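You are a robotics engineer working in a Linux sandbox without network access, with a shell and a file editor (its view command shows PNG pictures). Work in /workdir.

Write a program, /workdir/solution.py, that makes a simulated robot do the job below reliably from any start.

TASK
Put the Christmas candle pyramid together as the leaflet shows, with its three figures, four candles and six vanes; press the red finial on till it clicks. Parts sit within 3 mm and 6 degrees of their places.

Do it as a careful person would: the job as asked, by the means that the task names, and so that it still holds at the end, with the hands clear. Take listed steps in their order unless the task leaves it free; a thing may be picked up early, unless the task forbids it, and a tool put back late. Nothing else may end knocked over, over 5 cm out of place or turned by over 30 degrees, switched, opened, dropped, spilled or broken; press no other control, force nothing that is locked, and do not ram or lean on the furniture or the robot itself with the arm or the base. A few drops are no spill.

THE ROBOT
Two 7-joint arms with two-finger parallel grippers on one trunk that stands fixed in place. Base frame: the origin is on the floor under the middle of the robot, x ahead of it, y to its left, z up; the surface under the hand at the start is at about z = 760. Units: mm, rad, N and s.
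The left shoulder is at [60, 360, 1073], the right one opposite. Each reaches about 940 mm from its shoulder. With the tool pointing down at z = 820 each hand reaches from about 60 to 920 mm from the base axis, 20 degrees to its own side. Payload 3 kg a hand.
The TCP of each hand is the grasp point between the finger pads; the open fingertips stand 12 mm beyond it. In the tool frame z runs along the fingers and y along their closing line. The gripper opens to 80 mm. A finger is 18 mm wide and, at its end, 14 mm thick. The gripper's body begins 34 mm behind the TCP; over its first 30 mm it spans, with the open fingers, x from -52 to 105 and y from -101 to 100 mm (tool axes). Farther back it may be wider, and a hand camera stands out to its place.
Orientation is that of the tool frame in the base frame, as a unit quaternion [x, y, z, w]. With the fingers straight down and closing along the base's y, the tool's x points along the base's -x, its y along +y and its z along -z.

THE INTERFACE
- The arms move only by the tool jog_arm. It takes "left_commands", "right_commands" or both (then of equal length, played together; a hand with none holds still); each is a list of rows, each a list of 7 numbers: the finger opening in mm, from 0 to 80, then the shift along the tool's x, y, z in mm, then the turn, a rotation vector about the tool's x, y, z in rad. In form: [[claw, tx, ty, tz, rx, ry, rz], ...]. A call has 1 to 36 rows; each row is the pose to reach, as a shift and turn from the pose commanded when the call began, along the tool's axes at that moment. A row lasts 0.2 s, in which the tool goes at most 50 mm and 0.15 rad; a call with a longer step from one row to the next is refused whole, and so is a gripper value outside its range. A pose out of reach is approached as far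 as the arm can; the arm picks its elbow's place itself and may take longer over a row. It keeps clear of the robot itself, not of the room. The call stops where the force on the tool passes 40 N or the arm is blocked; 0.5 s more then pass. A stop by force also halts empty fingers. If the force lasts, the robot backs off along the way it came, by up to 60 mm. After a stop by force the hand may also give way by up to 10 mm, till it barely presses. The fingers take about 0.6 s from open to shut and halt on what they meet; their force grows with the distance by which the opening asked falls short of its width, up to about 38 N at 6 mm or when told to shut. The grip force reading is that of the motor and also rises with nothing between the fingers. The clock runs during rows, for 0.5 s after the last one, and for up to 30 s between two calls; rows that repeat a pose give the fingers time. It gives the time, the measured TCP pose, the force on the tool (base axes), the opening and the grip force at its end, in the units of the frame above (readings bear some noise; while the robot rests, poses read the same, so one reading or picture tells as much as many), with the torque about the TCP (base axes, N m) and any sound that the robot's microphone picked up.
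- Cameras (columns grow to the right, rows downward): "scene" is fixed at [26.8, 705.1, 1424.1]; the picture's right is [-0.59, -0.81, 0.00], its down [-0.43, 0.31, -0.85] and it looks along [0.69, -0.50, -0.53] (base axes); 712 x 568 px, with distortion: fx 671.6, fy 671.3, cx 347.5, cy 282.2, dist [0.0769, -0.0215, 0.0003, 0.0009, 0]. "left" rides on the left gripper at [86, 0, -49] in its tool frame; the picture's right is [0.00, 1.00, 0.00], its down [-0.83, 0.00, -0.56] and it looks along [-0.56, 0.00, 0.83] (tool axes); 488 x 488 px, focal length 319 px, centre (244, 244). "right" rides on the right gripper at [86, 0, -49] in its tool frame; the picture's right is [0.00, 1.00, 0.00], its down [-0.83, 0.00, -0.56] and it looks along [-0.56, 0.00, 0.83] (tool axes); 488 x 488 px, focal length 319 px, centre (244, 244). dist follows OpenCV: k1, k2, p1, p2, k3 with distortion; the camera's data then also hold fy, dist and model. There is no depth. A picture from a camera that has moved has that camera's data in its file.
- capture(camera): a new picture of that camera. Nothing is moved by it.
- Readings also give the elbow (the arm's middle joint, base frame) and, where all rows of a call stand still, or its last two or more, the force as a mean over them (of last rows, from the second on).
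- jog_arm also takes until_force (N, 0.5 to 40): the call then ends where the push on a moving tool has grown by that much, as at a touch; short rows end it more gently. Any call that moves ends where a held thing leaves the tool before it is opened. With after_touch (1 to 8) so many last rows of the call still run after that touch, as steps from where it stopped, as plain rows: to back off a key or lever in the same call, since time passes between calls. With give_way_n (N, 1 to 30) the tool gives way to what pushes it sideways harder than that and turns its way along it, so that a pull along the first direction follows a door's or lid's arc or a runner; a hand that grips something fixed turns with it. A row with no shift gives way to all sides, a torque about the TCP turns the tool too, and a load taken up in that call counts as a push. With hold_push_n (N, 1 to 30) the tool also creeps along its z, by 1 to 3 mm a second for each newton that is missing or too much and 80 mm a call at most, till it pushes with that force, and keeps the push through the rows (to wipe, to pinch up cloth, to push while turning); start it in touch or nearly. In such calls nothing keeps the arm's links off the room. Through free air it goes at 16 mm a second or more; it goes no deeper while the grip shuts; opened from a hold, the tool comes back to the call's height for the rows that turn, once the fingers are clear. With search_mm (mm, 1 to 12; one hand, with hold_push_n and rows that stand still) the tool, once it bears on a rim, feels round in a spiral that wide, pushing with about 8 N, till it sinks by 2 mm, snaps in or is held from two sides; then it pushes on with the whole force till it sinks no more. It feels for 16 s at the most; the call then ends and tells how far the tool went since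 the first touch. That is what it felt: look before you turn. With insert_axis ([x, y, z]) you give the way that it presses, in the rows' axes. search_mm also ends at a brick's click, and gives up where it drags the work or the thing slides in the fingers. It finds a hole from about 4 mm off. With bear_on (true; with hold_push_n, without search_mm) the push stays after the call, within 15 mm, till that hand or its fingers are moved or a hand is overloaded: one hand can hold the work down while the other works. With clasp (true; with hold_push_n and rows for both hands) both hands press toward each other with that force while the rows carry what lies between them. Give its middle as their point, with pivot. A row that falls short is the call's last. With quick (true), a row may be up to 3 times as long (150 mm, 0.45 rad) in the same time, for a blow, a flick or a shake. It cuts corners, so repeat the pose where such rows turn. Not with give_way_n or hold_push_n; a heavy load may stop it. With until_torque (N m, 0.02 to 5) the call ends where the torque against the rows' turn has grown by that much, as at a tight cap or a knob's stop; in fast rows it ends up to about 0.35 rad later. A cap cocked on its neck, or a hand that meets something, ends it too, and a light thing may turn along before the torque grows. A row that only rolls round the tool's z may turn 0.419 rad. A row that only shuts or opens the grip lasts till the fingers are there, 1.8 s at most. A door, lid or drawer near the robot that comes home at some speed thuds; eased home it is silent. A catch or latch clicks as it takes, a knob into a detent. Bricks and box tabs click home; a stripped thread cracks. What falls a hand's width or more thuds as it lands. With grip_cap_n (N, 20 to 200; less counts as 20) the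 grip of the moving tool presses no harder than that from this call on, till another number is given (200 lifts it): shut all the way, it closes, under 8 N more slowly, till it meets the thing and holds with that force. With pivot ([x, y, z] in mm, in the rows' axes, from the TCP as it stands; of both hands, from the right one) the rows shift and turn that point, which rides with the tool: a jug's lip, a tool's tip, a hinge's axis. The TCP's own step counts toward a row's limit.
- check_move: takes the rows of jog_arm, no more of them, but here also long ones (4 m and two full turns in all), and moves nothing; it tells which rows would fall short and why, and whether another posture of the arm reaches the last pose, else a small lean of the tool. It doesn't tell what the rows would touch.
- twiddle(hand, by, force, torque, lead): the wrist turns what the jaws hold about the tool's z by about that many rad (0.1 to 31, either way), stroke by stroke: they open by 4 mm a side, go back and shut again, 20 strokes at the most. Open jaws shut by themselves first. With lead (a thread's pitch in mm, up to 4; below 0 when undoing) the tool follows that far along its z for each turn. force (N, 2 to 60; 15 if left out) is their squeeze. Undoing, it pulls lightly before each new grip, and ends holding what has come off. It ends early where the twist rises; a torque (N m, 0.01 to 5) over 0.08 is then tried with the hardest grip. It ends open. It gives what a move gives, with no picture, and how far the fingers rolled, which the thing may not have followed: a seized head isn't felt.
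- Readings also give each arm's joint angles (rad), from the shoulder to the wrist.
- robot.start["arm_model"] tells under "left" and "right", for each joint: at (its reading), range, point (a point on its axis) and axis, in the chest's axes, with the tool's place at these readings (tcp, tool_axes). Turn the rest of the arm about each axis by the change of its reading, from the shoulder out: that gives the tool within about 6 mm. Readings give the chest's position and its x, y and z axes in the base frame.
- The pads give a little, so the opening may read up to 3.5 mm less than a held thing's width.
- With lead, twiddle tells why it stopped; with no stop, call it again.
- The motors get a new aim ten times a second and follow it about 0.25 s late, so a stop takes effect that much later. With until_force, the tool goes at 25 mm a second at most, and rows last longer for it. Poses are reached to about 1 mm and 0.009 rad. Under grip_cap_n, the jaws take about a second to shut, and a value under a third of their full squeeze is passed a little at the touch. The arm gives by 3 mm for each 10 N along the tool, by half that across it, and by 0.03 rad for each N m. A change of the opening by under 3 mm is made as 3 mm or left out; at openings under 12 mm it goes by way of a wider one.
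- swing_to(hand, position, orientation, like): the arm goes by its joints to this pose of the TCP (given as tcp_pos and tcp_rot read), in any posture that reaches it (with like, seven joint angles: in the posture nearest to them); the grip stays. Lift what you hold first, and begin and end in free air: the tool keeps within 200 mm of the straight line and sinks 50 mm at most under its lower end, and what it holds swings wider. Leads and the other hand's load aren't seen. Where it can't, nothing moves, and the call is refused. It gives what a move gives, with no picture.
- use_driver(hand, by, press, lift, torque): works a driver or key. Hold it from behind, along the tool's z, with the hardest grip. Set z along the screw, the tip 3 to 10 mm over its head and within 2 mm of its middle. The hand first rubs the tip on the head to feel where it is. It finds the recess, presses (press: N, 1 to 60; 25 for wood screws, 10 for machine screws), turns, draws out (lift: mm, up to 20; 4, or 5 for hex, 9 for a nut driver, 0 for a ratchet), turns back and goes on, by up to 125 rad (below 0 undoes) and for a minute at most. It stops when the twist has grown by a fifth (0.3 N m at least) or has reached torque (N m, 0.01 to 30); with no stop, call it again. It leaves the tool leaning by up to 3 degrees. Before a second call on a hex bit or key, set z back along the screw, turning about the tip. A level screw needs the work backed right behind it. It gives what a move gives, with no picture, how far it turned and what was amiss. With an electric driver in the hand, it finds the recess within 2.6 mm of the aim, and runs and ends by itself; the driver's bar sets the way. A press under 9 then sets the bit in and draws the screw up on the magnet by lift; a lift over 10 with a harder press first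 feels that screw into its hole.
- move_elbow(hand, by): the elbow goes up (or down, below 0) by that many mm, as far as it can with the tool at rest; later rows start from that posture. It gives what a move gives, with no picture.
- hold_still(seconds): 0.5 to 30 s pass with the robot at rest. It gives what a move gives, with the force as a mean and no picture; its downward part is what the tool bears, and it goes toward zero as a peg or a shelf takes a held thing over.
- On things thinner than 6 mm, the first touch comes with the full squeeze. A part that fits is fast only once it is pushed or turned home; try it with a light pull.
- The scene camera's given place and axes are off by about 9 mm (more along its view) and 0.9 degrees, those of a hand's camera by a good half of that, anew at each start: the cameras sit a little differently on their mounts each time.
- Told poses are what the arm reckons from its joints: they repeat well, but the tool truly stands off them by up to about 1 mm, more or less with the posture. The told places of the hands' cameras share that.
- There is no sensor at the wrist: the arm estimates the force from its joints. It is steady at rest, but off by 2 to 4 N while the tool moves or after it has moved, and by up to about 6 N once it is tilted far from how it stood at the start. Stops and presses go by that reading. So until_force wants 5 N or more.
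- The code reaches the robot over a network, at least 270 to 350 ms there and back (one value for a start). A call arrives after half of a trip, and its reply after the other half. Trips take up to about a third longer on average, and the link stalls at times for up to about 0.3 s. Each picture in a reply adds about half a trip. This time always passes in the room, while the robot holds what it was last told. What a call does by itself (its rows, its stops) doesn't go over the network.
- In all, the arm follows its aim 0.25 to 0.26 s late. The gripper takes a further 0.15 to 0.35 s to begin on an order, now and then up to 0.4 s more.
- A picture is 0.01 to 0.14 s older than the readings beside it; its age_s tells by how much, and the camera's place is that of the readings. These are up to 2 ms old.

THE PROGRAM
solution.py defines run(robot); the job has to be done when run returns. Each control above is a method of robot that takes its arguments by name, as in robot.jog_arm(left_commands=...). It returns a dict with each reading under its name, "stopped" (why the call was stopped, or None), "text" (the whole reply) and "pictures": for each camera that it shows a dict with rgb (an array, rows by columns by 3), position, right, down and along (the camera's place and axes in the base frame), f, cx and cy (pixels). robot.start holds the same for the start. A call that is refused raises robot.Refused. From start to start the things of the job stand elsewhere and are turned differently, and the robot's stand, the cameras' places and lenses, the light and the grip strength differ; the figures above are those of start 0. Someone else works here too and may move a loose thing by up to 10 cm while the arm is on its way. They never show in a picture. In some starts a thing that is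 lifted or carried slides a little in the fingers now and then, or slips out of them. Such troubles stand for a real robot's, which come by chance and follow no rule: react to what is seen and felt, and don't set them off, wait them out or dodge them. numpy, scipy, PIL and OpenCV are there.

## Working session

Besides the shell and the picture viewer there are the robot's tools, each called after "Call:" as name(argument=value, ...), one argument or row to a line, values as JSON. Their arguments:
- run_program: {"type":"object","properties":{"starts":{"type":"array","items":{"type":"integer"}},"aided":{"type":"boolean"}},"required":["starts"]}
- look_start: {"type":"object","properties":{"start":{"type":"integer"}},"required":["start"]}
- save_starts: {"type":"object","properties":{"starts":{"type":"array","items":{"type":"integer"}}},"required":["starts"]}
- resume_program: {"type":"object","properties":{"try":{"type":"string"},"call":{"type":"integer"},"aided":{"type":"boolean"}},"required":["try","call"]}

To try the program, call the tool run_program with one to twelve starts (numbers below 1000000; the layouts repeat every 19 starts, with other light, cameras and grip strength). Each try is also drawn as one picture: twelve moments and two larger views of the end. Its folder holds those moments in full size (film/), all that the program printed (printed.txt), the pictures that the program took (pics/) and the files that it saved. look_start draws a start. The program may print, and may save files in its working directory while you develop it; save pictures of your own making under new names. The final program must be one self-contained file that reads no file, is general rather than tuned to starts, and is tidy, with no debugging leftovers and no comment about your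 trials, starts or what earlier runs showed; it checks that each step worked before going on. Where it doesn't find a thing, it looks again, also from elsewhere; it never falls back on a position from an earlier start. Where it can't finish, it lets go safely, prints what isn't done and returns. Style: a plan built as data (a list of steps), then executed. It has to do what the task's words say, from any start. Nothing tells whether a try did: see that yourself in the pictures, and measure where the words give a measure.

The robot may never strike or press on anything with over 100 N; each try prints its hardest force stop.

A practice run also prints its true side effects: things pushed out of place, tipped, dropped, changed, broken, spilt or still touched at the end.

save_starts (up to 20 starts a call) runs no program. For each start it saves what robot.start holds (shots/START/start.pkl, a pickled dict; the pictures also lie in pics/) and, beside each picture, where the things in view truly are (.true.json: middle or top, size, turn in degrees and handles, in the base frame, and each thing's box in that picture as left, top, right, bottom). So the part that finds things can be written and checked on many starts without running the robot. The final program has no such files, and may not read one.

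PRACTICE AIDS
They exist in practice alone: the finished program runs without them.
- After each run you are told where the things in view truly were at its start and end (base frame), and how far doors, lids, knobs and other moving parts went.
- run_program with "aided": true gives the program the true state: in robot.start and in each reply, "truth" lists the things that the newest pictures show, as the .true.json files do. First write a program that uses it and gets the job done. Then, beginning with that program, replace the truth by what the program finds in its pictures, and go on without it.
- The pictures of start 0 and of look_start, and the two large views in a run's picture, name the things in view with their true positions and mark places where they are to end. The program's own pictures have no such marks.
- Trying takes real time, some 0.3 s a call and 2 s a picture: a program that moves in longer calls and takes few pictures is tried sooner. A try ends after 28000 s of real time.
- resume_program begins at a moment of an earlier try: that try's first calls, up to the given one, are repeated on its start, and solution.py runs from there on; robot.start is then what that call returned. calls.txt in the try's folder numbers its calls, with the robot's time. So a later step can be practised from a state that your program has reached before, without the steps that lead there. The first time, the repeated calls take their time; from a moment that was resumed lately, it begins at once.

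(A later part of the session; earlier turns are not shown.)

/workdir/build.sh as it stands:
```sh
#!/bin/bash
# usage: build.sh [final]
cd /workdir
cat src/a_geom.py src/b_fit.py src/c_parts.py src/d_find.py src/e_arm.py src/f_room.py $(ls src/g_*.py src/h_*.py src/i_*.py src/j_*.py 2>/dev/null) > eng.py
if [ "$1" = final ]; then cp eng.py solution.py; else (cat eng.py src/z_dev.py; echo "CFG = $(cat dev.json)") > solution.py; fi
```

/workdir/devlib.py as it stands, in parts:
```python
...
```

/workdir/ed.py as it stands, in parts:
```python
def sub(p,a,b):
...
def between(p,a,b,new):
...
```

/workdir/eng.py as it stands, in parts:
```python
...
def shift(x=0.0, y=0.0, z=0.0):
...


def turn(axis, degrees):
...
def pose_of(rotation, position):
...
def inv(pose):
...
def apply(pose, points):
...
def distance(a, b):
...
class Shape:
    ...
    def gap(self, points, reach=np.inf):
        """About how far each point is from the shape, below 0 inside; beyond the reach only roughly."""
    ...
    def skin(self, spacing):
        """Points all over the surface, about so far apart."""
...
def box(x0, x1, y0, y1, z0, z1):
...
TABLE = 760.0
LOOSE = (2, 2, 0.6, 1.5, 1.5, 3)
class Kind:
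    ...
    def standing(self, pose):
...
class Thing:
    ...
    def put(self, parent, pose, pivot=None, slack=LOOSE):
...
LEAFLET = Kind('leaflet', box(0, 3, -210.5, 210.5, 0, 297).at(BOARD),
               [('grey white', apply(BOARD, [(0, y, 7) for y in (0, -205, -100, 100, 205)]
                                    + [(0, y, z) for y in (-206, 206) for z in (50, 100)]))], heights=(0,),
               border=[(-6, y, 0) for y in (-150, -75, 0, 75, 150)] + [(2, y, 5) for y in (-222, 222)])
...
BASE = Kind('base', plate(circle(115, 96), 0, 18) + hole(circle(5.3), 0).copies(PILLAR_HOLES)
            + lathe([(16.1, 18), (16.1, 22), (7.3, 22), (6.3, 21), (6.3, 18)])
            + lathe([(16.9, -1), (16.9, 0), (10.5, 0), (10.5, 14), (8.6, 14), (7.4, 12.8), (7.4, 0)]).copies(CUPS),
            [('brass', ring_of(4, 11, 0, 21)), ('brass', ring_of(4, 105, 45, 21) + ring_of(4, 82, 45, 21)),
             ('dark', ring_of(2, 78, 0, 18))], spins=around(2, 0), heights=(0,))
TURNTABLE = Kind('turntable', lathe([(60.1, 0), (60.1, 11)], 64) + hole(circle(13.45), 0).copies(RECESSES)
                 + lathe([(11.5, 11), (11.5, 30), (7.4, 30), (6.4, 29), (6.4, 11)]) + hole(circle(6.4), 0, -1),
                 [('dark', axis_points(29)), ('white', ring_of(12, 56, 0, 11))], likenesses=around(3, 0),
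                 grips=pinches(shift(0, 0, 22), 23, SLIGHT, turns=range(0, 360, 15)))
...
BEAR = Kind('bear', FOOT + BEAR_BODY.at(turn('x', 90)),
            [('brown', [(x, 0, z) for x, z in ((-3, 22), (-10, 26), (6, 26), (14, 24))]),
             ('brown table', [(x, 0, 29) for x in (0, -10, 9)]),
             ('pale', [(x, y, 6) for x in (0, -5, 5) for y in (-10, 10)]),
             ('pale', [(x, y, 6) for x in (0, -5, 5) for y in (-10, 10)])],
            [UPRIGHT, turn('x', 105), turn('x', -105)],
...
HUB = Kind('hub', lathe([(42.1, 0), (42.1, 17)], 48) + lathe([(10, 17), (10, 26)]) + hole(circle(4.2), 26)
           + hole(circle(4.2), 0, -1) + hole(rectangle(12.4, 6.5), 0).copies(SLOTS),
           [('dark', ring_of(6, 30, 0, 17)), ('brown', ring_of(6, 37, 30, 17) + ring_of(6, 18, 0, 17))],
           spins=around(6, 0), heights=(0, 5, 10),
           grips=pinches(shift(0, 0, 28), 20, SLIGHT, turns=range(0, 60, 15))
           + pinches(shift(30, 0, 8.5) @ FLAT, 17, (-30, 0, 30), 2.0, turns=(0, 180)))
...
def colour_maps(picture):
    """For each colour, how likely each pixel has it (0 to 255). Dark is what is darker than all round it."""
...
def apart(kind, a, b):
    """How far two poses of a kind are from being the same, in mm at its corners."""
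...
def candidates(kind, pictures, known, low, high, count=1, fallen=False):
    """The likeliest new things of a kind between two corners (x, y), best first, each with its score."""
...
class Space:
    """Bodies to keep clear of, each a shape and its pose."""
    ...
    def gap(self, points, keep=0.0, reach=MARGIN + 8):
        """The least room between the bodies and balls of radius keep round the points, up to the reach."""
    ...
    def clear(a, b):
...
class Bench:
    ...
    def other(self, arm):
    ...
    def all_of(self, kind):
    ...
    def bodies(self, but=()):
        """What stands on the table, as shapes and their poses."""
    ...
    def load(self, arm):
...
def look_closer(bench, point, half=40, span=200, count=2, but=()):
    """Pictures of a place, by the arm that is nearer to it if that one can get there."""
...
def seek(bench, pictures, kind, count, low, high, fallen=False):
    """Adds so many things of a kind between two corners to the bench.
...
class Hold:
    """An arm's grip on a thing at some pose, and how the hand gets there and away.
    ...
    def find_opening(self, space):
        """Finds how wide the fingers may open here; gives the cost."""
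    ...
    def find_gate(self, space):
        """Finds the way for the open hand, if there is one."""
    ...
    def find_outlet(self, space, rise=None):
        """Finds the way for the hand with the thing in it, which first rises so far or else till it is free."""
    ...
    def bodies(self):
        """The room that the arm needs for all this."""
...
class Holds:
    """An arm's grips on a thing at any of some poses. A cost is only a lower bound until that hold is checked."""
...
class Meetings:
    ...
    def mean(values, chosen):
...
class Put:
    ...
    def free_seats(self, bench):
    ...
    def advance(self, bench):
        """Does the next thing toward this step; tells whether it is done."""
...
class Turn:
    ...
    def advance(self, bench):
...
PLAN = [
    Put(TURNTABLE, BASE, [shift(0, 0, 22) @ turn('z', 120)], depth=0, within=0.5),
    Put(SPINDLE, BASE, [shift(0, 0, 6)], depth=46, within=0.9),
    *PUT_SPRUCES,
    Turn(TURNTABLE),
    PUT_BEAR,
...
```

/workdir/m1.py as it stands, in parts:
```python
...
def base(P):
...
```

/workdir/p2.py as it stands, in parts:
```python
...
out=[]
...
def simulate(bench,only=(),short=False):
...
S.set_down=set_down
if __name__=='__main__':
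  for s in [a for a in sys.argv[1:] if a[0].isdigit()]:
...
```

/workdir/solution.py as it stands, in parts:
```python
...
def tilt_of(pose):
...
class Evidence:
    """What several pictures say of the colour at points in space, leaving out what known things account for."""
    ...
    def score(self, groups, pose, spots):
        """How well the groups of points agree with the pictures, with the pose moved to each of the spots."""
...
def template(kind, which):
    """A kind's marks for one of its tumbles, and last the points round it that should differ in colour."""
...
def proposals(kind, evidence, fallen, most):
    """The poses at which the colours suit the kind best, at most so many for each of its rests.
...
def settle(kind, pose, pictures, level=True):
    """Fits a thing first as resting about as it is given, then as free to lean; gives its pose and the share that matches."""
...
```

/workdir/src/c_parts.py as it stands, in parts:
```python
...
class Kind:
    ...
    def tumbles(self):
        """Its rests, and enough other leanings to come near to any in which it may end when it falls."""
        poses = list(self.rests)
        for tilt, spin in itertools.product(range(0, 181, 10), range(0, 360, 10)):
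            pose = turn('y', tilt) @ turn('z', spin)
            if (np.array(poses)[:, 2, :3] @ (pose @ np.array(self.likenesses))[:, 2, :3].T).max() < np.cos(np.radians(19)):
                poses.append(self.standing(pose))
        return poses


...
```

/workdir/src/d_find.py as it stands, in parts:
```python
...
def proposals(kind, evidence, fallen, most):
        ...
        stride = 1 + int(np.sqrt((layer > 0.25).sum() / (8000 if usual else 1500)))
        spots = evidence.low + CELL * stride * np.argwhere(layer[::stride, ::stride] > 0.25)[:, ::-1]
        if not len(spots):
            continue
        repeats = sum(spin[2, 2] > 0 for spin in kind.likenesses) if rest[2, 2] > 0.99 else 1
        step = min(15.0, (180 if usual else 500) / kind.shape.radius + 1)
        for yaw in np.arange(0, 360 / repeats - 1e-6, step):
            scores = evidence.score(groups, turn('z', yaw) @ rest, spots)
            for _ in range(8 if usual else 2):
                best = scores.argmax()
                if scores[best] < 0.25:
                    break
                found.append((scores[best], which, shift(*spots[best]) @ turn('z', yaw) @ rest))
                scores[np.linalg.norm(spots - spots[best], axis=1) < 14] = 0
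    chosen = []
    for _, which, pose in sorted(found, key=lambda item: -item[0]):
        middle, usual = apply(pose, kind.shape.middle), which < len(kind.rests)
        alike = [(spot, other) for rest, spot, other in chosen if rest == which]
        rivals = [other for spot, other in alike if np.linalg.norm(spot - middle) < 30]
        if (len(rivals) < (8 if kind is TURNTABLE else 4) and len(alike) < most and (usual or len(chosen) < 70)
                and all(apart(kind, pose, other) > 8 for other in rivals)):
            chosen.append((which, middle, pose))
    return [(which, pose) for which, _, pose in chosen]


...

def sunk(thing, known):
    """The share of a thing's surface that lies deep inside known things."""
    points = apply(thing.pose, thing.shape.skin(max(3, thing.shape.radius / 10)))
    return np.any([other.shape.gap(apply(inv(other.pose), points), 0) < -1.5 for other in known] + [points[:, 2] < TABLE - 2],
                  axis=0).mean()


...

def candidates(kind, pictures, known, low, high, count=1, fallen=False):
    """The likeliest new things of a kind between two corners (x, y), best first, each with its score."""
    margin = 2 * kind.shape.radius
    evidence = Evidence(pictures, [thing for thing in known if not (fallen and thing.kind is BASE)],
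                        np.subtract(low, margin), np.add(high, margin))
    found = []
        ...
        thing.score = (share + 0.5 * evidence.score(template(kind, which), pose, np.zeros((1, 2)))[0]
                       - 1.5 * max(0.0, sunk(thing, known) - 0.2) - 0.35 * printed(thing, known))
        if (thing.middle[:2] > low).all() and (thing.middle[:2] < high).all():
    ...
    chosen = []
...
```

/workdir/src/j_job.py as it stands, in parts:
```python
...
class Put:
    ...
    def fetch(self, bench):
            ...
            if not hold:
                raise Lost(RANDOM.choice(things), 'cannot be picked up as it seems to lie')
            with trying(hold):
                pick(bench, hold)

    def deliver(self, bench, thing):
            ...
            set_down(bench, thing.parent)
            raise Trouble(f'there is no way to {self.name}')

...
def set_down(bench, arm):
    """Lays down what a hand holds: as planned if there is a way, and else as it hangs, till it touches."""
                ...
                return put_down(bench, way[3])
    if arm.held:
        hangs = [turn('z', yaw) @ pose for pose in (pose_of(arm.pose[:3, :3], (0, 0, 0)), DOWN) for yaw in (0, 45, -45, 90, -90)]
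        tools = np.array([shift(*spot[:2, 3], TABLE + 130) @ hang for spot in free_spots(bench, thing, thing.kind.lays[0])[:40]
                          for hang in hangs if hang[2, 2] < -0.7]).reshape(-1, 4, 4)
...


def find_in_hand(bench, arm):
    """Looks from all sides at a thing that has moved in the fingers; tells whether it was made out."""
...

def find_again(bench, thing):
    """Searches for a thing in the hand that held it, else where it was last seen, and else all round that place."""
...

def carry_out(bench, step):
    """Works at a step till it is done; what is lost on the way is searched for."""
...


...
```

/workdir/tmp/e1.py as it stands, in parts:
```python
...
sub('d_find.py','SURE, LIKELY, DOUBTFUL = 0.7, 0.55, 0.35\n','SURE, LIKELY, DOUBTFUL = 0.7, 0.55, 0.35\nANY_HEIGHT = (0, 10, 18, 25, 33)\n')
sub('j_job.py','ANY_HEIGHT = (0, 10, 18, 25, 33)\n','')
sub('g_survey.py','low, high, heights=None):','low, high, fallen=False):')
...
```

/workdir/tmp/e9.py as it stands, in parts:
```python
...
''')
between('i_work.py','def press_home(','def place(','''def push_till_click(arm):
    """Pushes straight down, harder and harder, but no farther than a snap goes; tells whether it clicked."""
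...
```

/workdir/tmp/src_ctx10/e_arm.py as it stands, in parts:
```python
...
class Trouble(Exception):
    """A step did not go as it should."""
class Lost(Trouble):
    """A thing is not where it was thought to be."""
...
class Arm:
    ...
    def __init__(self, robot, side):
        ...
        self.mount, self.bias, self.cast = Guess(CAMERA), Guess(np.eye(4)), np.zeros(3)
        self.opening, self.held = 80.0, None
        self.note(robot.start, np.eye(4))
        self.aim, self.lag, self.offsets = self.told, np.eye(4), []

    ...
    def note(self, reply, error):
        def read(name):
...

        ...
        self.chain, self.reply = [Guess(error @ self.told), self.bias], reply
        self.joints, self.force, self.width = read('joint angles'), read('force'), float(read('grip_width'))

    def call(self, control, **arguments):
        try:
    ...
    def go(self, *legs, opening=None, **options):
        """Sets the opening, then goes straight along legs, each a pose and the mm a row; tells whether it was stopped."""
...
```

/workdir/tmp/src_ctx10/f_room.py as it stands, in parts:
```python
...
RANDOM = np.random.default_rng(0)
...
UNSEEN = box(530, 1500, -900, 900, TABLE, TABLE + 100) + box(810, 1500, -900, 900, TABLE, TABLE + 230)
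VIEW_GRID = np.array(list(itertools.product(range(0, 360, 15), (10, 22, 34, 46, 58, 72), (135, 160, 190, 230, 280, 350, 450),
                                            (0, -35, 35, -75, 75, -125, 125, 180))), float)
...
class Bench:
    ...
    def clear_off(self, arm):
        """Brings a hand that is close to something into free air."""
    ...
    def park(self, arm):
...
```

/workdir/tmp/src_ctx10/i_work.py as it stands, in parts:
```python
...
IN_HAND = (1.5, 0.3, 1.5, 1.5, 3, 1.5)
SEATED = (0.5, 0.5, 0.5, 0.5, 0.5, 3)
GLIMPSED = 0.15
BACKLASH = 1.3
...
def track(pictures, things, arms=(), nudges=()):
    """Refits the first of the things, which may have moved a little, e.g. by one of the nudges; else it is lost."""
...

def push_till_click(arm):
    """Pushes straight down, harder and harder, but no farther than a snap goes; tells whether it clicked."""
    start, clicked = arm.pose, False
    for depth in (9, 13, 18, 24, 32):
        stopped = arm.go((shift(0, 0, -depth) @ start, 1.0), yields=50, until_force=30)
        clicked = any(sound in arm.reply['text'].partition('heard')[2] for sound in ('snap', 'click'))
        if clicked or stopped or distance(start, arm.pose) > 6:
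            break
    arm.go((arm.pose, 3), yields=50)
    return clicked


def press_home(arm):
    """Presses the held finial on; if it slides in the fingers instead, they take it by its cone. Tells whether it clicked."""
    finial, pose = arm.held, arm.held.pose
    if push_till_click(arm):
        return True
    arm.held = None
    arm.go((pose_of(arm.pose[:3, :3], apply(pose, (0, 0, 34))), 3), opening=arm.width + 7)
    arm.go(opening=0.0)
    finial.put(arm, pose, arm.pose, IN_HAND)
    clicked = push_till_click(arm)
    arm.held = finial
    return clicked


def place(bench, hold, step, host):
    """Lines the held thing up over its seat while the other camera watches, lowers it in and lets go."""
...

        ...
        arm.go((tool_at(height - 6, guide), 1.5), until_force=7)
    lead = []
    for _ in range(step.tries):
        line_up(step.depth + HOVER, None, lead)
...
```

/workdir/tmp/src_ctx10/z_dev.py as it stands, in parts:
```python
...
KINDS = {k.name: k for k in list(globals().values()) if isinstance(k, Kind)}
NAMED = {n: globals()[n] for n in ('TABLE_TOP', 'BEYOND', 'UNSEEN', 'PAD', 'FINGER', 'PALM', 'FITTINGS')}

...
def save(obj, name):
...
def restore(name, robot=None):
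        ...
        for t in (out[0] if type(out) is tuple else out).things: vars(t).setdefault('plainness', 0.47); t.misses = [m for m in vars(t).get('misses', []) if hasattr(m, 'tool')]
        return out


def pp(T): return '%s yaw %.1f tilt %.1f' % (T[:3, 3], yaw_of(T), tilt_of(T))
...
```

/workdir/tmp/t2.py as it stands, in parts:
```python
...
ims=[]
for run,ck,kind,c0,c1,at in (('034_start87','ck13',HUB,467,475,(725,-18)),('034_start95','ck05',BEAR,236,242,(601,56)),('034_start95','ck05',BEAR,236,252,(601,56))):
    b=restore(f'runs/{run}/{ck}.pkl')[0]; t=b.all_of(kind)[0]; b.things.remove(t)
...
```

```bash
cd /workdir && cat > tmp/e2.py <<'E'
from ed import *
sub('e_arm.py','''        self.opening, self.held = 80.0, None
''','''        self.opening, self.held, self.clicked = 80.0, None, False
''')
sub('e_arm.py','''float(read('grip_width'))
''','''float(read('grip_width'))
        self.clicked |= any(sound in reply.get('text', '').partition('heard')[2] for sound in ('snap', 'click'))
''')
between('i_work.py','def push_till_click','def place(','''def push_till_click(arm):
    """Pushes straight down, harder and harder, but no farther than a snap goes."""
    start = arm.pose
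    for depth in (9, 13, 18, 24, 32):
        if arm.clicked or arm.go((shift(0, 0, -depth) @ start, 1.0), yields=50, until_force=30) or distance(start, arm.pose) > 6:
            break
    arm.go((arm.pose, 3), yields=50)


def press_home(arm):
    """Presses the held finial on; if it slides in the fingers instead, they take it by its cone. Tells whether it clicked."""
    finial, pose = arm.held, arm.held.pose
    push_till_click(arm)
    if not arm.clicked:
        arm.held = None
        arm.go((pose_of(arm.pose[:3, :3], apply(pose, (0, 0, 34))), 3), opening=arm.width + 7)
        arm.go(opening=0.0)
        finial.put(arm, pose, arm.pose, IN_HAND)
        push_till_click(arm)
        arm.held = finial
    return arm.clicked


''')
sub('i_work.py','GLIMPSED = 0.15','GLIMPSED = 0.42')
sub('i_work.py','''    lead = []
    for _ in range(step.tries):''','''    lead, arm.clicked = [], False
    for _ in range(step.tries):''')
sub('j_job.py','''                raise Lost(RANDOM.choice(things), 'cannot be picked up as it seems to lie')
''','''                search_for(bench, RANDOM.choice(things))
                raise Trouble(f'the {self.kind.name} could not be picked up as it seemed to lie')
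''')
sub('j_job.py','''            raise Trouble(f'there is no way to {self.name}')''','''            raise Lost(thing, 'had to be put down, as there was no way on with this grip')''')
sub('j_job.py','''    if arm.held:
        hangs =''','''    if arm.held:
        bench.clear_off(arm)
        hangs =''')
between('j_job.py','def find_again','def carry_out','''def search_for(bench, thing):
    """Searches all round the place where a thing was last seen, with the hands high enough to pass over it."""
    middle, slack, place_in_list = thing.middle, thing.slack if thing.kind is BASE else LOOSE, bench.things.index(thing)
    thing.put(None, thing.pose)
    bench.things.remove(thing)
    try:
        for arm in bench.arms:
            with contextlib.suppress(Trouble):
                bench.clear_off(arm) if arm.held else bench.park(arm)
        bench.fixed.append(STREWN)
        pictures = look_closer(bench, np.r_[middle[:2], TABLE + 20], 100, 280, 3)
        (found,) = seek(bench, pictures, thing.kind, 1, middle[:2] - 140, middle[:2] + 140, thing.kind is not BASE)
        bench.things.remove(found)
        thing.put(None, found.pose, slack=slack)
    finally:
        bench.things.insert(place_in_list, thing)
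        bench.fixed = [shape for shape in bench.fixed if shape is not STREWN]
        colour_maps.cache_clear()


def find_again(bench, thing):
    """Looks for a thing in the hand that held it, else where it was last seen, and else all round that place."""
    arm = thing.parent if thing.parent in bench.arms else None
    if arm and arm.width > 0.7:
        if find_in_hand(bench, arm):
            return
        set_down(bench, arm)
    elif arm:
        arm.held = None
    else:
        before = thing.pose
        with contextlib.suppress(Lost):
            track(look_closer(bench, thing.middle, thing.shape.radius, max(170, 2 * thing.shape.radius), but=[thing]), [thing])
            thing.plainness *= 0.85 if apart(thing.kind, before, thing.pose) < 4 else 1
            return
    search_for(bench, thing)


''')
sub('f_room.py','''VIEW_GRID =''','''STREWN = box(530, 1500, -900, 900, TABLE, TABLE + 70)
VIEW_GRID =''')
sub('z_dev.py',"'UNSEEN', 'PAD'","'UNSEEN', 'STREWN', 'PAD'")
sub('z_dev.py',"        return out\n","        for a in (out[0] if type(out) is tuple else out).arms: vars(a).setdefault('clicked', False)\n        return out\n")
E
./py tmp/e2.py && ./build.sh; for s in 84 89 91; do n=$(grep -n "no way to put" runs/034_start$s/log.txt | head -1 | cut -d: -f1); echo == $s; sed -n "$((n-22)),$((n+22))p" runs/034_start$s/log.txt | grep -v swing | cut -c1-210; done
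```

```text
== 84
 722  1390s choose vane cost 7.1 [ 881.82 -159.54  814.7 ] yaw 9.1 tilt 107.3 inhand => l[w33 o49 at [0 9 2] lean 110 az 133] -> l[w33 o49 at [0 9 2] lean 8 az 180]
 722  1390s choose NONE ['[643.51 363.51 777.41] yaw 0.0 tilt 90.0']
 722  1390s choose NONE ['[ 881.82 -159.54  814.7 ] yaw 9.1 tilt 107.3']
 722  1390s choose NONE ['[ 881.82 -159.54  814.7 ] yaw 9.1 tilt 107.3']
 722  1390s choose NONE ['[ 881.82 -159.54  814.7 ] yaw 9.1 tilt 107.3']
 722  1390s choose NONE ['[ 881.82 -159.54  814.7 ] yaw 9.1 tilt 107.3']
 722  1390s choose NONE ['[ 881.82 -159.54  814.7 ] yaw 9.1 tilt 107.3']
 722  1390s choose NONE ['[ 881.82 -159.54  814.7 ] yaw 9.1 tilt 107.3']
 722  1390s choose NONE ['[ 881.82 -159.54  814.7 ] yaw 9.1 tilt 107.3']
 722  1390s choose vane cost 6.7 [ 881.82 -159.54  814.7 ] yaw 9.1 tilt 107.3 inhand => l[w33 o49 at [0 9 2] lean 110 az 133] -> l[w33 o49 at [0 9 2] lean 8 az 225]
 722  1390s choose vane cost 7.0 [ 881.82 -159.54  814.7 ] yaw 9.1 tilt 107.3 inhand => l[w33 o49 at [-3  8  2] lean 92 az 123] -> l[w33 o49 at [-3  8  2] lean 28 az 90]
 722  1390s choose vane cost 6.9 [ 881.82 -159.54  814.7 ] yaw 9.1 tilt 107.3 inhand => l[w33 o49 at [0 9 2] lean 110 az 133] -> l[w33 o49 at [0 9 2] lean 8 az 90]
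 722  1390s choose vane cost 6.9 [ 881.82 -159.54  814.7 ] yaw 9.1 tilt 107.3 inhand => l[w33 o49 at [0 9 2] lean 110 az 133] -> l[w33 o49 at [0 9 2] lean 8 az 45]
 730  1438s     r jog_arm 32 {'until_force': 6} tcp [ 636.7 -156.4  809.7] F [0.6 0.4 1.6] w 1.5 STOP stopped in row 23 (right hand): the force on the tool changed by as much as was asked; the commanded pose no
 731  1441s     r jog_arm 10  tcp [ 636.3 -156.5  890.3] F [-0.1  1.7  1. ] w 26.6 
 731  1441s PRINT put a vane on the hub: there is no way to put a vane on the hub
 731  1441s choose vane cost 7.5 [ 675.38 -146.17  831.03] yaw -179.9 tilt 115.7 r[w2 o18 at [60 -3 10] lean 60 az 180] => l[w12 o28 at [ 5  0 15] lean 78 az 98] -> l[w12 o28 at [ 5  0 15] lean 0 az 177]
 732  1444s     r jog_arm 1  tcp [ 636.3 -156.5  890.2] F [-0.2  1.7  1.3] w 17.8 
 734  1448s   track vane LOST 0.15 n3 [ 675.38 -146.17  831.03] yaw -179.9 tilt 115.7
 734  1448s PRINT put a vane on the hub: the vane is not where it was
 738  1455s   track vane LOST 0.13 n3 [ 675.38 -146.17  831.03] yaw -179.9 tilt 115.7
 744  1466s seek vane [('1.02', [678, -146, 781], 74)]
 744  1466s choose NONE ['[ 710.77 -130.02  777.23] yaw -159.6 tilt 74.0']
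 744  1466s choose vane cost 9.9 [ 710.77 -130.02  777.23] yaw -159.6 tilt 74.0 r[w18 o34 at [ 2 -7 24] lean 44 az 294] => l[w2 o18 at [59  3 13] lean 42 az 97] -> l[w2 o18 at [59  3 13] lean 61 az 149]
 747  1480s   track vane  0.7 n3 [748.47 140.1  956.72] yaw 135.7 tilt 3.6
 748  1482s     l jog_arm 7  tcp [699.4 204.6 956.7] F [-2.8 -1.5 -1.5] w 18.5 
 749  1482s   track vane  0.65 n3 [748.61 140.23 956.55] yaw 135.8 tilt 3.5
 750  1485s     l jog_arm 5 {'until_force': 10} tcp [706.2 184.8 963.6] F [-2.8 -1.2 -1.6] w 18.5 
 751  1486s     l jog_arm 1  tcp [706.1 184.9 963.4] F [-3.  -1.1 -1.6] w 1.5 
 752  1492s     l jog_arm 22 {'until_force': 12} tcp [683.5  94.1 963.3] F [-2.  -1.3 -1.1] w 1.5 
== 89
 656  1184s     r jog_arm 5 {'until_force': 10} tcp [ 600.5 -312.   797.3] F [0.9 0.8 0. ] w 34.4 
 657  1186s     r jog_arm 1  tcp [ 600.3 -312.3  797.1] F [-0.3  0.  -1.3] w 18.2 
 658  1188s     r jog_arm 5  tcp [ 601.2 -312.3  846.2] F [ 0.6  0.8 -1.1] w 18.2 
 659  1188s   track vane  0.71 n2 in hand [ 0.6  -0.24 -1.15  0.02 -0.3   0.06]
 659  1188s choose NONE ['[ 595.37 -314.97  821.61] yaw 2.7 tilt 23.1']
 659  1188s choose NONE ['[ 595.37 -314.97  821.61] yaw 2.7 tilt 23.1']
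 659  1188s choose NONE ['[ 595.37 -314.97  821.61] yaw 2.7 tilt 23.1']
 659  1188s choose NONE ['[ 595.37 -314.97  821.61] yaw 2.7 tilt 23.1']
 659  1188s choose NONE ['[ 595.37 -314.97  821.61] yaw 2.7 tilt 23.1']
 659  1188s choose NONE ['[ 595.37 -314.97  821.61] yaw 2.7 tilt 23.1']
 659  1188s choose NONE ['[ 595.37 -314.97  821.61] yaw 2.7 tilt 23.1']
 659  1188s choose NONE ['[ 595.37 -314.97  821.61] yaw 2.7 tilt 23.1']
 659  1188s choose NONE ['[ 595.37 -314.97  821.61] yaw 2.7 tilt 23.1']
 659  1188s choose NONE ['[ 595.37 -314.97  821.61] yaw 2.7 tilt 23.1']
 659  1188s choose NONE ['[ 595.37 -314.97  821.61] yaw 2.7 tilt 23.1']
 659  1188s choose NONE ['[ 595.37 -314.97  821.61] yaw 2.7 tilt 23.1']
 664  1213s     r jog_arm 32 {'until_force': 6} tcp [602.8 117.3 797. ] F [0.2 0.3 0. ] w 18.2 STOP stopped in row 26 (right hand): the force on the tool changed by as much as was asked; the commanded pose now 
 665  1216s     r jog_arm 11  tcp [603.1 116.6 889.7] F [ 0.6  1.4 -0.9] w 43.0 
 665  1216s PRINT put a vane on the hub: there is no way to put a vane on the hub
 665  1216s choose vane cost 7.8 [ 614.82 -222.97  777.48] yaw 30.7 tilt 73.0 r[w18 o34 at [ 2 -7 24] lean 43 az 125]  -> r[w18 o24 at [ 2 -7 24] lean 31 az 235]
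 666  1218s     r jog_arm 1  tcp [603.3 116.5 889.6] F [ 0.1  1.  -1. ] w 34.0 
 669  1222s   track vane  0.8 n2 [ 614.49 -223.33  777.61] yaw 31.2 tilt 75.4
 670  1224s     r jog_arm 3  tcp [ 595.8 -192.   807.2] F [ 1.2  1.3 -0.8] w 34.0 
 671  1224s   track vane  0.8 n2 [ 614.7  -223.41  776.65] yaw 31.2 tilt 75.3
 672  1226s     r jog_arm 5 {'until_force': 10} tcp [ 603.7 -204.   790.1] F [ 0.7  0.9 -0.7] w 34.0 
 673  1228s     r jog_arm 1  tcp [ 603.6 -204.3  789.8] F [ 0.5  1.7 -0.2] w 17.8 
 674  1230s     r jog_arm 5  tcp [ 604.4 -204.5  829.3] F [1.8 1.9 0. ] w 17.8 
 675  1230s   track vane  0.73 n2 in hand [ 0.71 -0.12  0.55 -0.    0.79  0.08]
 675  1230s choose vane cost 3.5 [ 614.66 -223.45  815.29] yaw 30.5 tilt 74.0 inhand  -> r[w19 o25 at [ 1 -7 25] lean 31 az 235]
 683  1242s   track vane  0.7 n12 in hand [ 0.11 -0.37  1.31  0.13  0.48 -0.18] on host [14.27 26.01 81.08  0.55  0.13 60.05]
 684  1248s     r jog_arm 12 {'until_force': 10} tcp [791.2  -3.6 998.6] F [ 1.   0.5 -1.6] w 17.8 
 686  1248s   track vane  0.73 n2 in hand [ 0.28 -0.4   1.28  0.12  0.66 -0.3 ] on host [14.29 25.49 35.4   0.06 -0.32 60.21]
 687  1251s     r jog_arm 4 {'until_force': 10} tcp [791.8  -4.3 997.9] F [ 0.7  0.1 -2.1] w 17.8 
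== 91
 622  1109s     r jog_arm 5  tcp [ 886.9 -165.8  834.4] F [-2.5  1.4 -2.5] w 17.7 
 623  1109s   track vane  0.8 n2 in hand [ 0.82 -0.15 -0.71  0.36  1.18 -0.69]
 623  1109s choose NONE ['[ 902.15 -177.45  817.89] yaw 60.6 tilt 60.0']
 623  1109s choose NONE ['[ 902.15 -177.45  817.89] yaw 60.6 tilt 60.0']
 623  1109s choose NONE ['[ 902.15 -177.45  817.89] yaw 60.6 tilt 60.0']
 623  1109s choose NONE ['[ 902.15 -177.45  817.89] yaw 60.6 tilt 60.0']
 623  1109s choose NONE ['[ 902.15 -177.45  817.89] yaw 60.6 tilt 60.0']
 623  1109s choose NONE ['[ 902.15 -177.45  817.89] yaw 60.6 tilt 60.0']
 623  1109s choose NONE ['[ 902.15 -177.45  817.89] yaw 60.6 tilt 60.0']
 623  1109s choose NONE ['[ 902.15 -177.45  817.89] yaw 60.6 tilt 60.0']
 623  1109s choose NONE ['[ 902.15 -177.45  817.89] yaw 60.6 tilt 60.0']
 623  1109s choose NONE ['[ 902.15 -177.45  817.89] yaw 60.6 tilt 60.0']
 623  1109s choose NONE ['[ 902.15 -177.45  817.89] yaw 60.6 tilt 60.0']
 623  1109s choose NONE ['[ 902.15 -177.45  817.89] yaw 60.6 tilt 60.0']
 623  1109s choose NONE ['[ 902.15 -177.45  817.89] yaw 60.6 tilt 60.0']
 623  1109s choose NONE ['[ 902.15 -177.45  817.89] yaw 60.6 tilt 60.0']
 628  1132s     r jog_arm 32 {'until_force': 6} tcp [603.5  36.8 787.8] F [-3.7  2.  -1.1] w 17.7 STOP stopped in row 28 (right hand): the force on the tool changed by as much as was asked; the commanded pose n
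 629  1135s     r jog_arm 12  tcp [602.3  36.2 889.9] F [-2.7  0.3 -1.5] w 42.8 
 629  1135s PRINT put a vane on the hub: there is no way to put a vane on the hub
 629  1135s choose vane cost 7.7 [618.18  25.08 770.94] yaw 60.6 tilt 60.2 l[w18 o34 at [ 2 -7 24] lean 30 az 142]  -> l[w18 o24 at [ 2 -7 24] lean 30 az 234]
 633  1143s   track vane  0.74 n3 [617.64  26.1  766.  ] yaw 62.2 tilt 74.9
 634  1144s     l jog_arm 1  tcp [586.9  50.4 830.3] F [0.3 0.  0.8] w 28.5 
 634  1144s PRINT put a vane on the hub: the vane lies otherwise than planned for
 634  1144s choose vane cost 9.8 [617.64  26.1  766.  ] yaw 62.2 tilt 74.9 l[w18 o34 at [ 2 -7 24] lean 53 az 155]  -> l[w18 o24 at [ 2 -7 24] lean 22 az 234]
 638  1150s   track vane  0.82 n2 [617.86  25.85 766.27] yaw 62.3 tilt 75.8
 639  1152s     l jog_arm 4  tcp [583.   43.1 792.7] F [1.8 0.2 0.3] w 34.5 
 640  1152s   track vane  0.65 n3 [618.54  25.7  766.26] yaw 62.8 tilt 75.8
 641  1154s     l jog_arm 5 {'until_force': 10} tcp [599.4  36.  780. ] F [ 0.7 -0.4  3.1] w 34.5 
 642  1156s     l jog_arm 1  tcp [599.5  36.1 779.9] F [ 1.2 -0.2  1.4] w 17.7 
 643  1158s     l jog_arm 8  tcp [598.7  36.4 846.7] F [ 2.3 -0.2 -0.3] w 17.7 
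 644  1158s   track vane  0.83 n2 in hand [-1.67 -0.08  2.89 -0.87 -2.81  0.53]
 644  1158s choose vane cost 2.6 [621.12  24.27 834.48] yaw 62.8 tilt 78.0 inhand  -> l[w19 o25 at [ 2 -7 28] lean 25 az 236]
```

```bash
cd /workdir && cat > tmp/t4.py <<'E'
from p2 import *
import p2
def searched(bench,thing): out.append('SEARCH')
S.search_for=searched
def trial(run,ck,kind,pose,label):
    b=restore(f'runs/{run}/ck{ck:02d}.pkl')[0]; step=PLAN[ck]
    t=[x for x in b.all_of(kind) if not x.parent][0]; t.put(None,pose)
    for o in [x for x in b.all_of(kind) if not x.parent][1:]: b.things.remove(o)
    out.clear(); t0=time.time(); n=len(step.free_seats(b))
    try:
        for _ in range(9):
            if step.advance(b) or len(step.free_seats(b))<n: break
        else: raise Trouble('LOOP')
    except Trouble as e: out.append('FAIL '+str(e))
    print(label,'%.0fs'%(time.time()-t0),' '.join(out),flush=True)
def at(kind,x,y,yaw,pose,z=0): return shift(x,y,TABLE+z)@turn('z',yaw)@kind.standing(pose)
if __name__=='__main__':
  if sys.argv[1]=='a':
    from lp import load
    b=restore('runs/034_start87/ck13.pkl')[0]; t=b.all_of(HUB)[0]; b.things.remove(t)
    C=candidates(HUB,load('034_start87',b,467,475),b.things,(600,-150),(850,120),1,True)
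    trial('034_start87',13,HUB,C[0].pose,'hub lean')
    for yaw in (0,120,240): trial('034_start87',13,HUB,at(HUB,620,-60,yaw,turn('y',164.3)),'hub upside')
    trial('034_start87',13,HUB,at(HUB,640,-280,0,turn('y',180),10),'hub on boss')
    for yaw in (0,120,240): trial('034_start87',0,TURNTABLE,at(TURNTABLE,600,100,yaw,turn('y',158.6)),'tt upside')
  else:
    trial('034_start95',5,BEAR,shift(628.4,53.9,772.7)@turn('z',-2.8)@turn('y',77.8),'bear 95')
    for name,pose in (('nose',turn('y',78)),('rump',turn('y',-82)),('side',turn('x',105)),('back',turn('y',180))):
        for yaw in (20,140,260): trial('034_start95',5,BEAR,at(BEAR,605,120,yaw,pose),'bear '+name)
E
(./py tmp/t4.py a > tmp/a.txt 2>&1 &) ; ./py tmp/t4.py b; sleep 5; cat tmp/a.txt
```

```text
bear 95 2s (644,53 t77) l[w12 o22 at [-5  0 24] lean 8 az 357] DOWN (599,59 t0) (600,59 t0) l[w33 o49 at [ 1 -3 26] lean 50 az 270] -> az179 lean 49/177 o16
bear nose 1s (619,125 t78) l[w12 o28 at [-5  0 24] lean 8 az 20] DOWN (599,59 t0) (600,59 t0) l[w33 o49 at [ 1 -3 26] lean 50 az 270] -> az179 lean 49/177 o16
bear nose 1s (592,130 t78) l[w12 o28 at [-4  0 26] lean 48 az 140] DOWN (600,60 t0) (600,59 t0) l[w33 o49 at [ 1 -2 27] lean 30 az 180] -> az179 lean 29/177 o16
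bear nose 2s (602,104 t78) l[w12 o28 at [-5  0 25] lean 28 az 260] DOWN (599,59 t0) (600,59 t0) l[w33 o49 at [ 1 -3 26] lean 50 az 270] -> az179 lean 49/177 o16
bear rump 5s (590,114 t82) l[w12 o28 at [ 0  0 26] lean 52 az 200] DOWN (599,60 t0) (600,59 t0) r[w33 o49 at [ 1 -2 27] lean 30 az 225] -> az179 lean 29/177 o16
bear rump 2s (617,109 t82) l[w12 o28 at [ 1  0 24] lean 12 az 320] DOWN (600,59 t0) (600,59 t0) l[w33 o49 at [ 1 -2 27] lean 30 az 90] -> az179 lean 29/177 o16
bear rump 1s (607,135 t82) l[w12 o28 at [ 1  0 25] lean 32 az 80] DOWN (600,59 t0) (600,59 t0) l[w33 o49 at [ 1 -2 27] lean 30 az 90] -> az179 lean 29/177 o16
bear side 5s (611,105 t105) r[w26 o42 at [0 4 3] lean 15 az 290] => l[w33 o49 at [ 1 -2 27] lean 50 az 60] -> az179 lean 29/177 o16
bear side 2s (614,132 t105) l[w26 o42 at [0 4 3] lean 15 az 50] => r[w33 o49 at [ 1 -2 27] lean 50 az 300] -> az179 lean 29/177 o16
bear side 2s (589,121 t105) r[w26 o42 at [0 4 3] lean 15 az 170] => l[w33 o49 at [ 1 -2 27] lean 50 az 60] -> az179 lean 29/177 o16
bear back 4s (604,119 t180) r[w26 o42 at [0 0 0] lean 0 az 263] => l[w33 o49 at [ 1 -2 27] lean 80 az 120] -> az179 lean 29/177 o16
bear back 5s (605,119 t180) r[w26 o42 at [0 1 0] lean 15 az 230] => l[w33 o49 at [ 1 -2 27] lean 95 az 100] -> az179 lean 29/177 o16
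bear back 5s (605,120 t180) r[w26 o42 at [0 0 0] lean 0 az 17] => l[w33 o49 at [ 1 -2 27] lean 100 az 140] -> az179 lean 29/177 o16
hub lean 0s SEARCH FAIL the hub could not be picked up as it seemed to lie
hub upside 0s SEARCH FAIL the hub could not be picked up as it seemed to lie
hub upside 0s SEARCH FAIL the hub could not be picked up as it seemed to lie
hub upside 0s SEARCH FAIL the hub could not be picked up as it seemed to lie
```

```bash
cd /workdir && sleep 20; cat tmp/a.txt; cat > tmp/t5.py <<'E'
from p2 import *
from lp import load
b=restore('runs/034_start87/ck13.pkl')[0]; t=b.all_of(HUB)[0]; b.things.remove(t)
C=candidates(HUB,load('034_start87',b,467,475),b.things,(600,-150),(850,120),1,True)
t.put(None,C[0].pose); b.things.append(t); save((b,0,13),'tmp/hub87.pkl')
for o in b.things:
    if o is not t:
        g=Space([(o.shape,o.pose)]).gap(apply(t.pose,t.shape.skin(4)))
        if g<15: print(o.kind.name,'%.1f'%g,o.middle)
for arm in b.arms:
    H=Holds(b.bodies([t]),arm,t,[t.pose],HUB.grips)
    print(arm.side,np.isfinite(H.costs).sum(),H.costs.size,H.costs.min())
    r=[0,0,0,0]
    for g,k in np.argwhere(np.isfinite(H.costs)):
        h=Hold(arm,t,HUB.grips[g],H.poses[k],H.tools[g,k],H.joints[g,k])
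        r[0 if h.find_opening(H.space)==np.inf else 1 if not h.find_gate(H.space) else 2 if not h.find_outlet(H.space) else 3]+=1
    print(r)
E
./py tmp/t5.py
```

```text
hub lean 0s SEARCH FAIL the hub could not be picked up as it seemed to lie
hub upside 0s SEARCH FAIL the hub could not be picked up as it seemed to lie
hub upside 0s SEARCH FAIL the hub could not be picked up as it seemed to lie
hub upside 0s SEARCH FAIL the hub could not be picked up as it seemed to lie
hub on boss 48s SEARCH FAIL the hub could not be picked up as it seemed to lie
tt upside 0s SEARCH FAIL the turntable could not be picked up as it seemed to lie
tt upside 0s SEARCH FAIL the turntable could not be picked up as it seemed to lie
tt upside 0s SEARCH FAIL the turntable could not be picked up as it seemed to lie
turntable -3.6 [771.18  20.04 796.77]
pillar 9.4 [770.82 -58.4  843.03]
spindle -5.7 [770.83  19.8  869.71]
spruce -7.9 [790.94 -15.19 819.55]
spruce 4.1 [792.07  53.45 819.25]
bear 7.7 [731.65  19.51 802.65]
left 8 252 0.779395100083742
[8, 0, 0, 0]
right 10 252 0.9780979858538443
[10, 0, 0, 0]
```

```bash
cd /workdir && cat > tmp/t6.py <<'E'
from lp import *
import solution as S
b=restore('runs/034_start87/ck13.pkl')[0]; t=b.all_of(HUB)[0]; b.things.remove(t)
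P=load('034_start87',b,467,475)
true=candidates(HUB,P,b.things,(585,-158),(865,122),1,True)[0].pose
print([round(tilt_of(p)) for p in HUB.tumbles])
for low,high in (((585,-158),(865,122)),((600,-150),(850,120)),((601,-151),(850,120)),((535,-650),(1030,750))):
    t0=time.time(); ev=Evidence(P,[x for x in b.things if x.kind is not BASE],np.subtract(low,120),np.add(high,120))
    pr=proposals(HUB,ev,True,8); print(len(pr),'%.0fs'%(time.time()-t0))
    for i,(w,p) in enumerate(pr):
        d=apart(HUB,p,true)
        if d<25:
            q,sh=settle(HUB,p,P,w<1); print('  ',i,w,'%.0f -> %.1f share %.2f'%(d,apart(HUB,q,true),sh),'col %.2f'%ev.score(template(HUB,w),p,np.zeros((1,2)))[0])
    print('  true colour',[round(float(ev.score(template(HUB,w),true,np.zeros((1,2)))[0]),2) for w in (0,2,3)],'first/last',[round(float(ev.score(template(HUB,w),p,np.zeros((1,2)))[0]),2) for w,p in (pr[0],pr[-1])])
E
./py tmp/t6.py
```

```text
[0, 20, 40, 40, 60, 60, 80, 80, 80, 100, 100, 100, 120, 120, 140, 140, 160, 180]
74 5s
   20 1 14 -> 0.0 share 0.69 col 0.47
   24 1 12 -> 0.0 share 0.69 col 0.47
  true colour [0.59, 0.61, 0.6] first/last [0.53, 0.4]
77 4s
  true colour [0.62, 0.66, 0.61] first/last [0.55, 0.38]
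78 4s
   5 1 16 -> 0.0 share 0.69 col 0.50
  true colour [0.59, 0.62, 0.6] first/last [0.54, 0.37]
73 5s
   35 1 16 -> 0.0 share 0.69 col 0.44
  true colour [0.59, 0.61, 0.6] first/last [0.5, 0.41]
```

```bash
cd /workdir && cat > tmp/e3.py <<'E'
from ed import *
sub('d_find.py','len(chosen) < 70','len(chosen) < 250')
sub('d_find.py','range(8 if usual else 2)','range(8 if usual else 3)')
sub('c_parts.py','np.radians(19)','np.radians(limit)')
sub('c_parts.py','''        poses = list(self.rests)
''','''        poses, limit = list(self.rests), 9 if len(self.likenesses) > 2 else 19
''')
E
./py tmp/e3.py; ./build.sh; cat > tmp/t6.py <<'E'
from lp import *
import solution as S
case=[('034_start87','ck13',HUB,467,475,(725,-18)),('034_start95','ck05',BEAR,236,242,(601,56))][int(sys.argv[1])]
run,ck,kind,c0,c1,at=case
b=restore(f'runs/{run}/{ck}.pkl')[0]; t=b.all_of(kind)[0]; b.things.remove(t)
P=load(run,b,c0,c1); print(len(kind.tumbles))
for d in ((0,0),(15,8),(16,7),(-31,-20),(5,45),None):
    low,high=(np.add(at,d)-140,np.add(at,d)+140) if d else ((535,-650),(1030,750))
    t0=time.time(); C=candidates(kind,P,b.things,low,high,1,True)
    print(kind.name,'%.0f s'%(time.time()-t0),['%.2f %s %.0f'%(c.score,c.middle.round(),tilt_of(c.pose)) for c in C[:2]],flush=True)
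E
(./py tmp/t6.py 0 > tmp/a.txt &); ./py tmp/t6.py 1; cat tmp/a.txt
```

```text
95
bear 37 s ['0.80 [645.  54. 776.] 74', '0.49 [725. 191. 802.] 135']
bear 36 s ['0.83 [644.  54. 775.] 78', '0.50 [722. 195. 795.] 96']
bear 35 s ['0.85 [643.  54. 775.] 79', '0.50 [737. 202. 803.] 98']
bear 37 s ['0.84 [643.  54. 775.] 79', '0.43 [704. 158. 788.] 154']
bear 37 s ['0.83 [645.  54. 776.] 73', '0.52 [741. 210. 787.] 165']
bear 38 s ['0.84 [644.  54. 775.] 79', '0.55 [797.  31. 803.] 143']
62
hub 42 s ['1.03 [690.  21. 811.] 33']
hub 41 s ['1.03 [690.  21. 811.] 33', '0.42 [776.  21. 831.] 39']
hub 39 s ['1.02 [690.  21. 811.] 33', '0.34 [780.  21. 817.] 29']
hub 41 s ['1.03 [690.  21. 811.] 33', '0.40 [779.  14. 824.] 51']
hub 41 s ['1.03 [690.  21. 811.] 33', '0.44 [751. -25. 831.] 116']
```

```bash
cd /workdir && cat > tmp/e4.py <<'E'
from ed import *
between('d_find.py','def sunk(','def candidates(','''def oddity(thing, known):
    """How much speaks against a thing: that it is sunk into known ones, floats, or is only a picture on the leaflet."""
    points = apply(thing.pose, thing.shape.skin(max(3, thing.shape.radius / 10)))
    gaps = np.array([other.shape.gap(apply(inv(other.pose), points), 6) for other in known] + [points[:, 2] - TABLE + 0.5])
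    printed = thing.kind.grips and any(other.kind is LEAFLET and gap.min() < 1 for other, gap in zip(known, gaps))
    return 1.5 * max(0.0, (gaps < -1.5).any(0).mean() - 0.2) + 0.35 * bool(printed or gaps.min() > 5)


''')
sub('d_find.py','''- 1.5 * max(0.0, sunk(thing, known) - 0.2) - 0.35 * printed(thing, known))''','''- oddity(thing, known) - 0.05 * (which >= len(kind.rests)))''')
E
./py tmp/e4.py; ./build.sh; ./py tmp/t5.py
```

```text
base -0.6 [770.54  20.04 776.5 ]
turntable 10.3 [771.18  20.04 796.77]
bear 0.5 [731.65  19.51 802.65]
left 193 252 0.3225218176520593
[29, 1, 5, 158]
right 194 252 0.34250987927241017
[29, 1, 5, 159]
```

```bash
cd /workdir && cat > tmp/t7.py <<'E'
from p2 import *
def searched(bench,thing): out.append('SEARCH')
S.search_for=searched
for a in sys.argv[1:]:
    dx,dy,yaw=map(float,a.split(','))
    b=restore('runs/034_start86/ck00.pkl')[0]; base=b.things[0]
    base.put(None,shift(dx,dy)@base.pose@turn('z',yaw)); print('=====',a,pp(base.pose)); simulate(b,(),True)
E
(./py tmp/t7.py -89,-27,14 0,0,-25 > tmp/a.txt 2>&1 &) ; ./py tmp/t7.py 40,0,20 -60,20,-20 2>&1 | cut -c1-260; sleep 15;  cut -c1-260 tmp/a.txt
```

```text
===== 40,0,20 [811.13  19.86 760.01] yaw -70.0 tilt 0.0
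beam       7s (651,-363 t0) r[w28 o44 at [ 0  0 14] lean 0 az 232] => l[w28 o44 at [-32   0  14] lean 100 az 100] -> az238 lean 29/110 o16
candle    25s (848,326 t0) l[w14 o30 at [-1  0 61] lean 9 az 151] SETDOWN FAIL the candle had to be put down, as there was no way on with this grip [848.24 326.71 770.09] yaw -28.9 tilt 0.7
vane       6s (578,-203 t89) r[w33 o43 at [ 0 -9  2] lean 8 az 275] => l[w2 o18 at [60  3 13] lean 89 az 87] -> az49 lean 64/106 o15
vane      16s (701,-470 t75) r[w2 o23 at [ 61 -16   4] lean 30 az 185] ROUGH skew 17 => l[w12 o28 at [ 6  0 15] lean 106 az 102] -> az170 lean 10/170 o15
vane       7s (855,-259 t74) r[w2 o24 at [ 32 -13   9] lean 32 az 201] ROUGH skew 35 => l[w2 o18 at [62  0 12] lean 51 az 120] -> az110 lean 89/109 o15
vane       4s (843,-436 t75) r[w2 o25 at [ 63 -13   6] lean 32 az 239] ROUGH skew 25 => l[w18 o34 at [ 2 -7 24] lean 61 az 80] -> az289 lean 30/200 o6
===== -60,20,-20 [711.13  39.86 760.01] yaw -110.0 tilt 0.0
candle    22s (848,326 t0) l[w14 o30 at [-2  0 61] lean 39 az 141] => r[w14 o30 at [ 3  0 35] lean 66 az 309] -> az294 lean 70/257 o16
vane       5s (578,-203 t89) r[w33 o43 at [ 0 -9  2] lean 8 az 275] => l[w2 o18 at [58  3 13] lean 103 az 85] -> az9 lean 59/99 o15
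vane      12s (701,-470 t75) r[w2 o23 at [ 65 -13   6] lean 30 az 185] ROUGH skew 18 => l[w12 o28 at [ 5  0 16] lean 101 az 107] -> az70 lean 0/238 o15
vane       9s (843,-436 t75) r[w2 o23 at [ 37 -14   8] lean 26 az 245] ROUGH skew 28 => l[w2 o18 at [61  1 12] lean 77 az 165] -> az190 lean 82/203 o15
vane       3s (855,-259 t74) r[w2 o27 at [ 62 -14   6] lean 30 az 234] ROUGH skew 29 => l[w12 o28 at [ 4  0 15] lean 47 az 87] -> az130 lean 10/309 o9
===== -89,-27,14 [682.13  -7.14 760.01] yaw -76.0 tilt 0.0
candle    21s (848,326 t0) l[w14 o30 at [ 3  0 36] lean 59 az 141] => r[w14 o30 at [ 7  0 61] lean 111 az 235] -> az328 lean 70/278 o16
vane      13s (578,-203 t89) r[w33 o43 at [ 0 -9  2] lean 8 az 275] => l[w2 o18 at [60  2 13] lean 93 az 81] -> az43 lean 69/84 o15
vane       9s (855,-259 t74) r[w2 o24 at [ 32 -13   9] lean 32 az 201] ROUGH skew 35 => l[w2 o18 at [62  0 12] lean 31 az 99] -> az104 lean 89/103 o15
vane       7s (843,-436 t75) r[w2 o25 at [ 27 -10  11] lean 25 az 228] ROUGH skew 36 => l[w2 o18 at [61  1 12] lean 35 az 100] -> az164 lean 82/177 o15
===== 0,0,-25 [771.13  19.86 760.01] yaw -115.0 tilt 0.0
candle    17s (848,326 t0) l[w14 o30 at [-6  0 63] lean 49 az 131] => r[w14 o30 at [ 3  0 36] lean 60 az 260] -> az289 lean 60/262 o16
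candle    23s (849,193 t5) l[w14 o30 at [-1  0 61] lean 20 az 134] SETDOWN FAIL the candle had to be put down, as there was no way on with this grip [846.65 189.91 770.71] yaw -30.1 tilt 5.8
vane       5s (578,-203 t89) r[w33 o43 at [ 0 -9  2] lean 8 az 275] => l[w2 o18 at [61  2 12] lean 86 az 67] -> az64 lean 75/91 o15
vane      10s (701,-470 t75) r[w2 o23 at [ 65 -13   6] lean 30 az 185] ROUGH skew 18 => l[w12 o28 at [ 4  0 15] lean 86 az 97] -> az304 lean 9/125 o9
vane       7s (843,-436 t75) r[w2 o23 at [ 37 -14   8] lean 26 az 245] ROUGH skew 28 => l[w2 o18 at [61  1 12] lean 72 az 100] -> az185 lean 82/198 o15
vane       3s (855,-259 t74) r[w2 o27 at [ 62 -14   6] lean 30 az 234] ROUGH skew 29 => l[w12 o28 at [ 1  0 15] lean 91 az 121] -> az125 lean 0/238 o5
```

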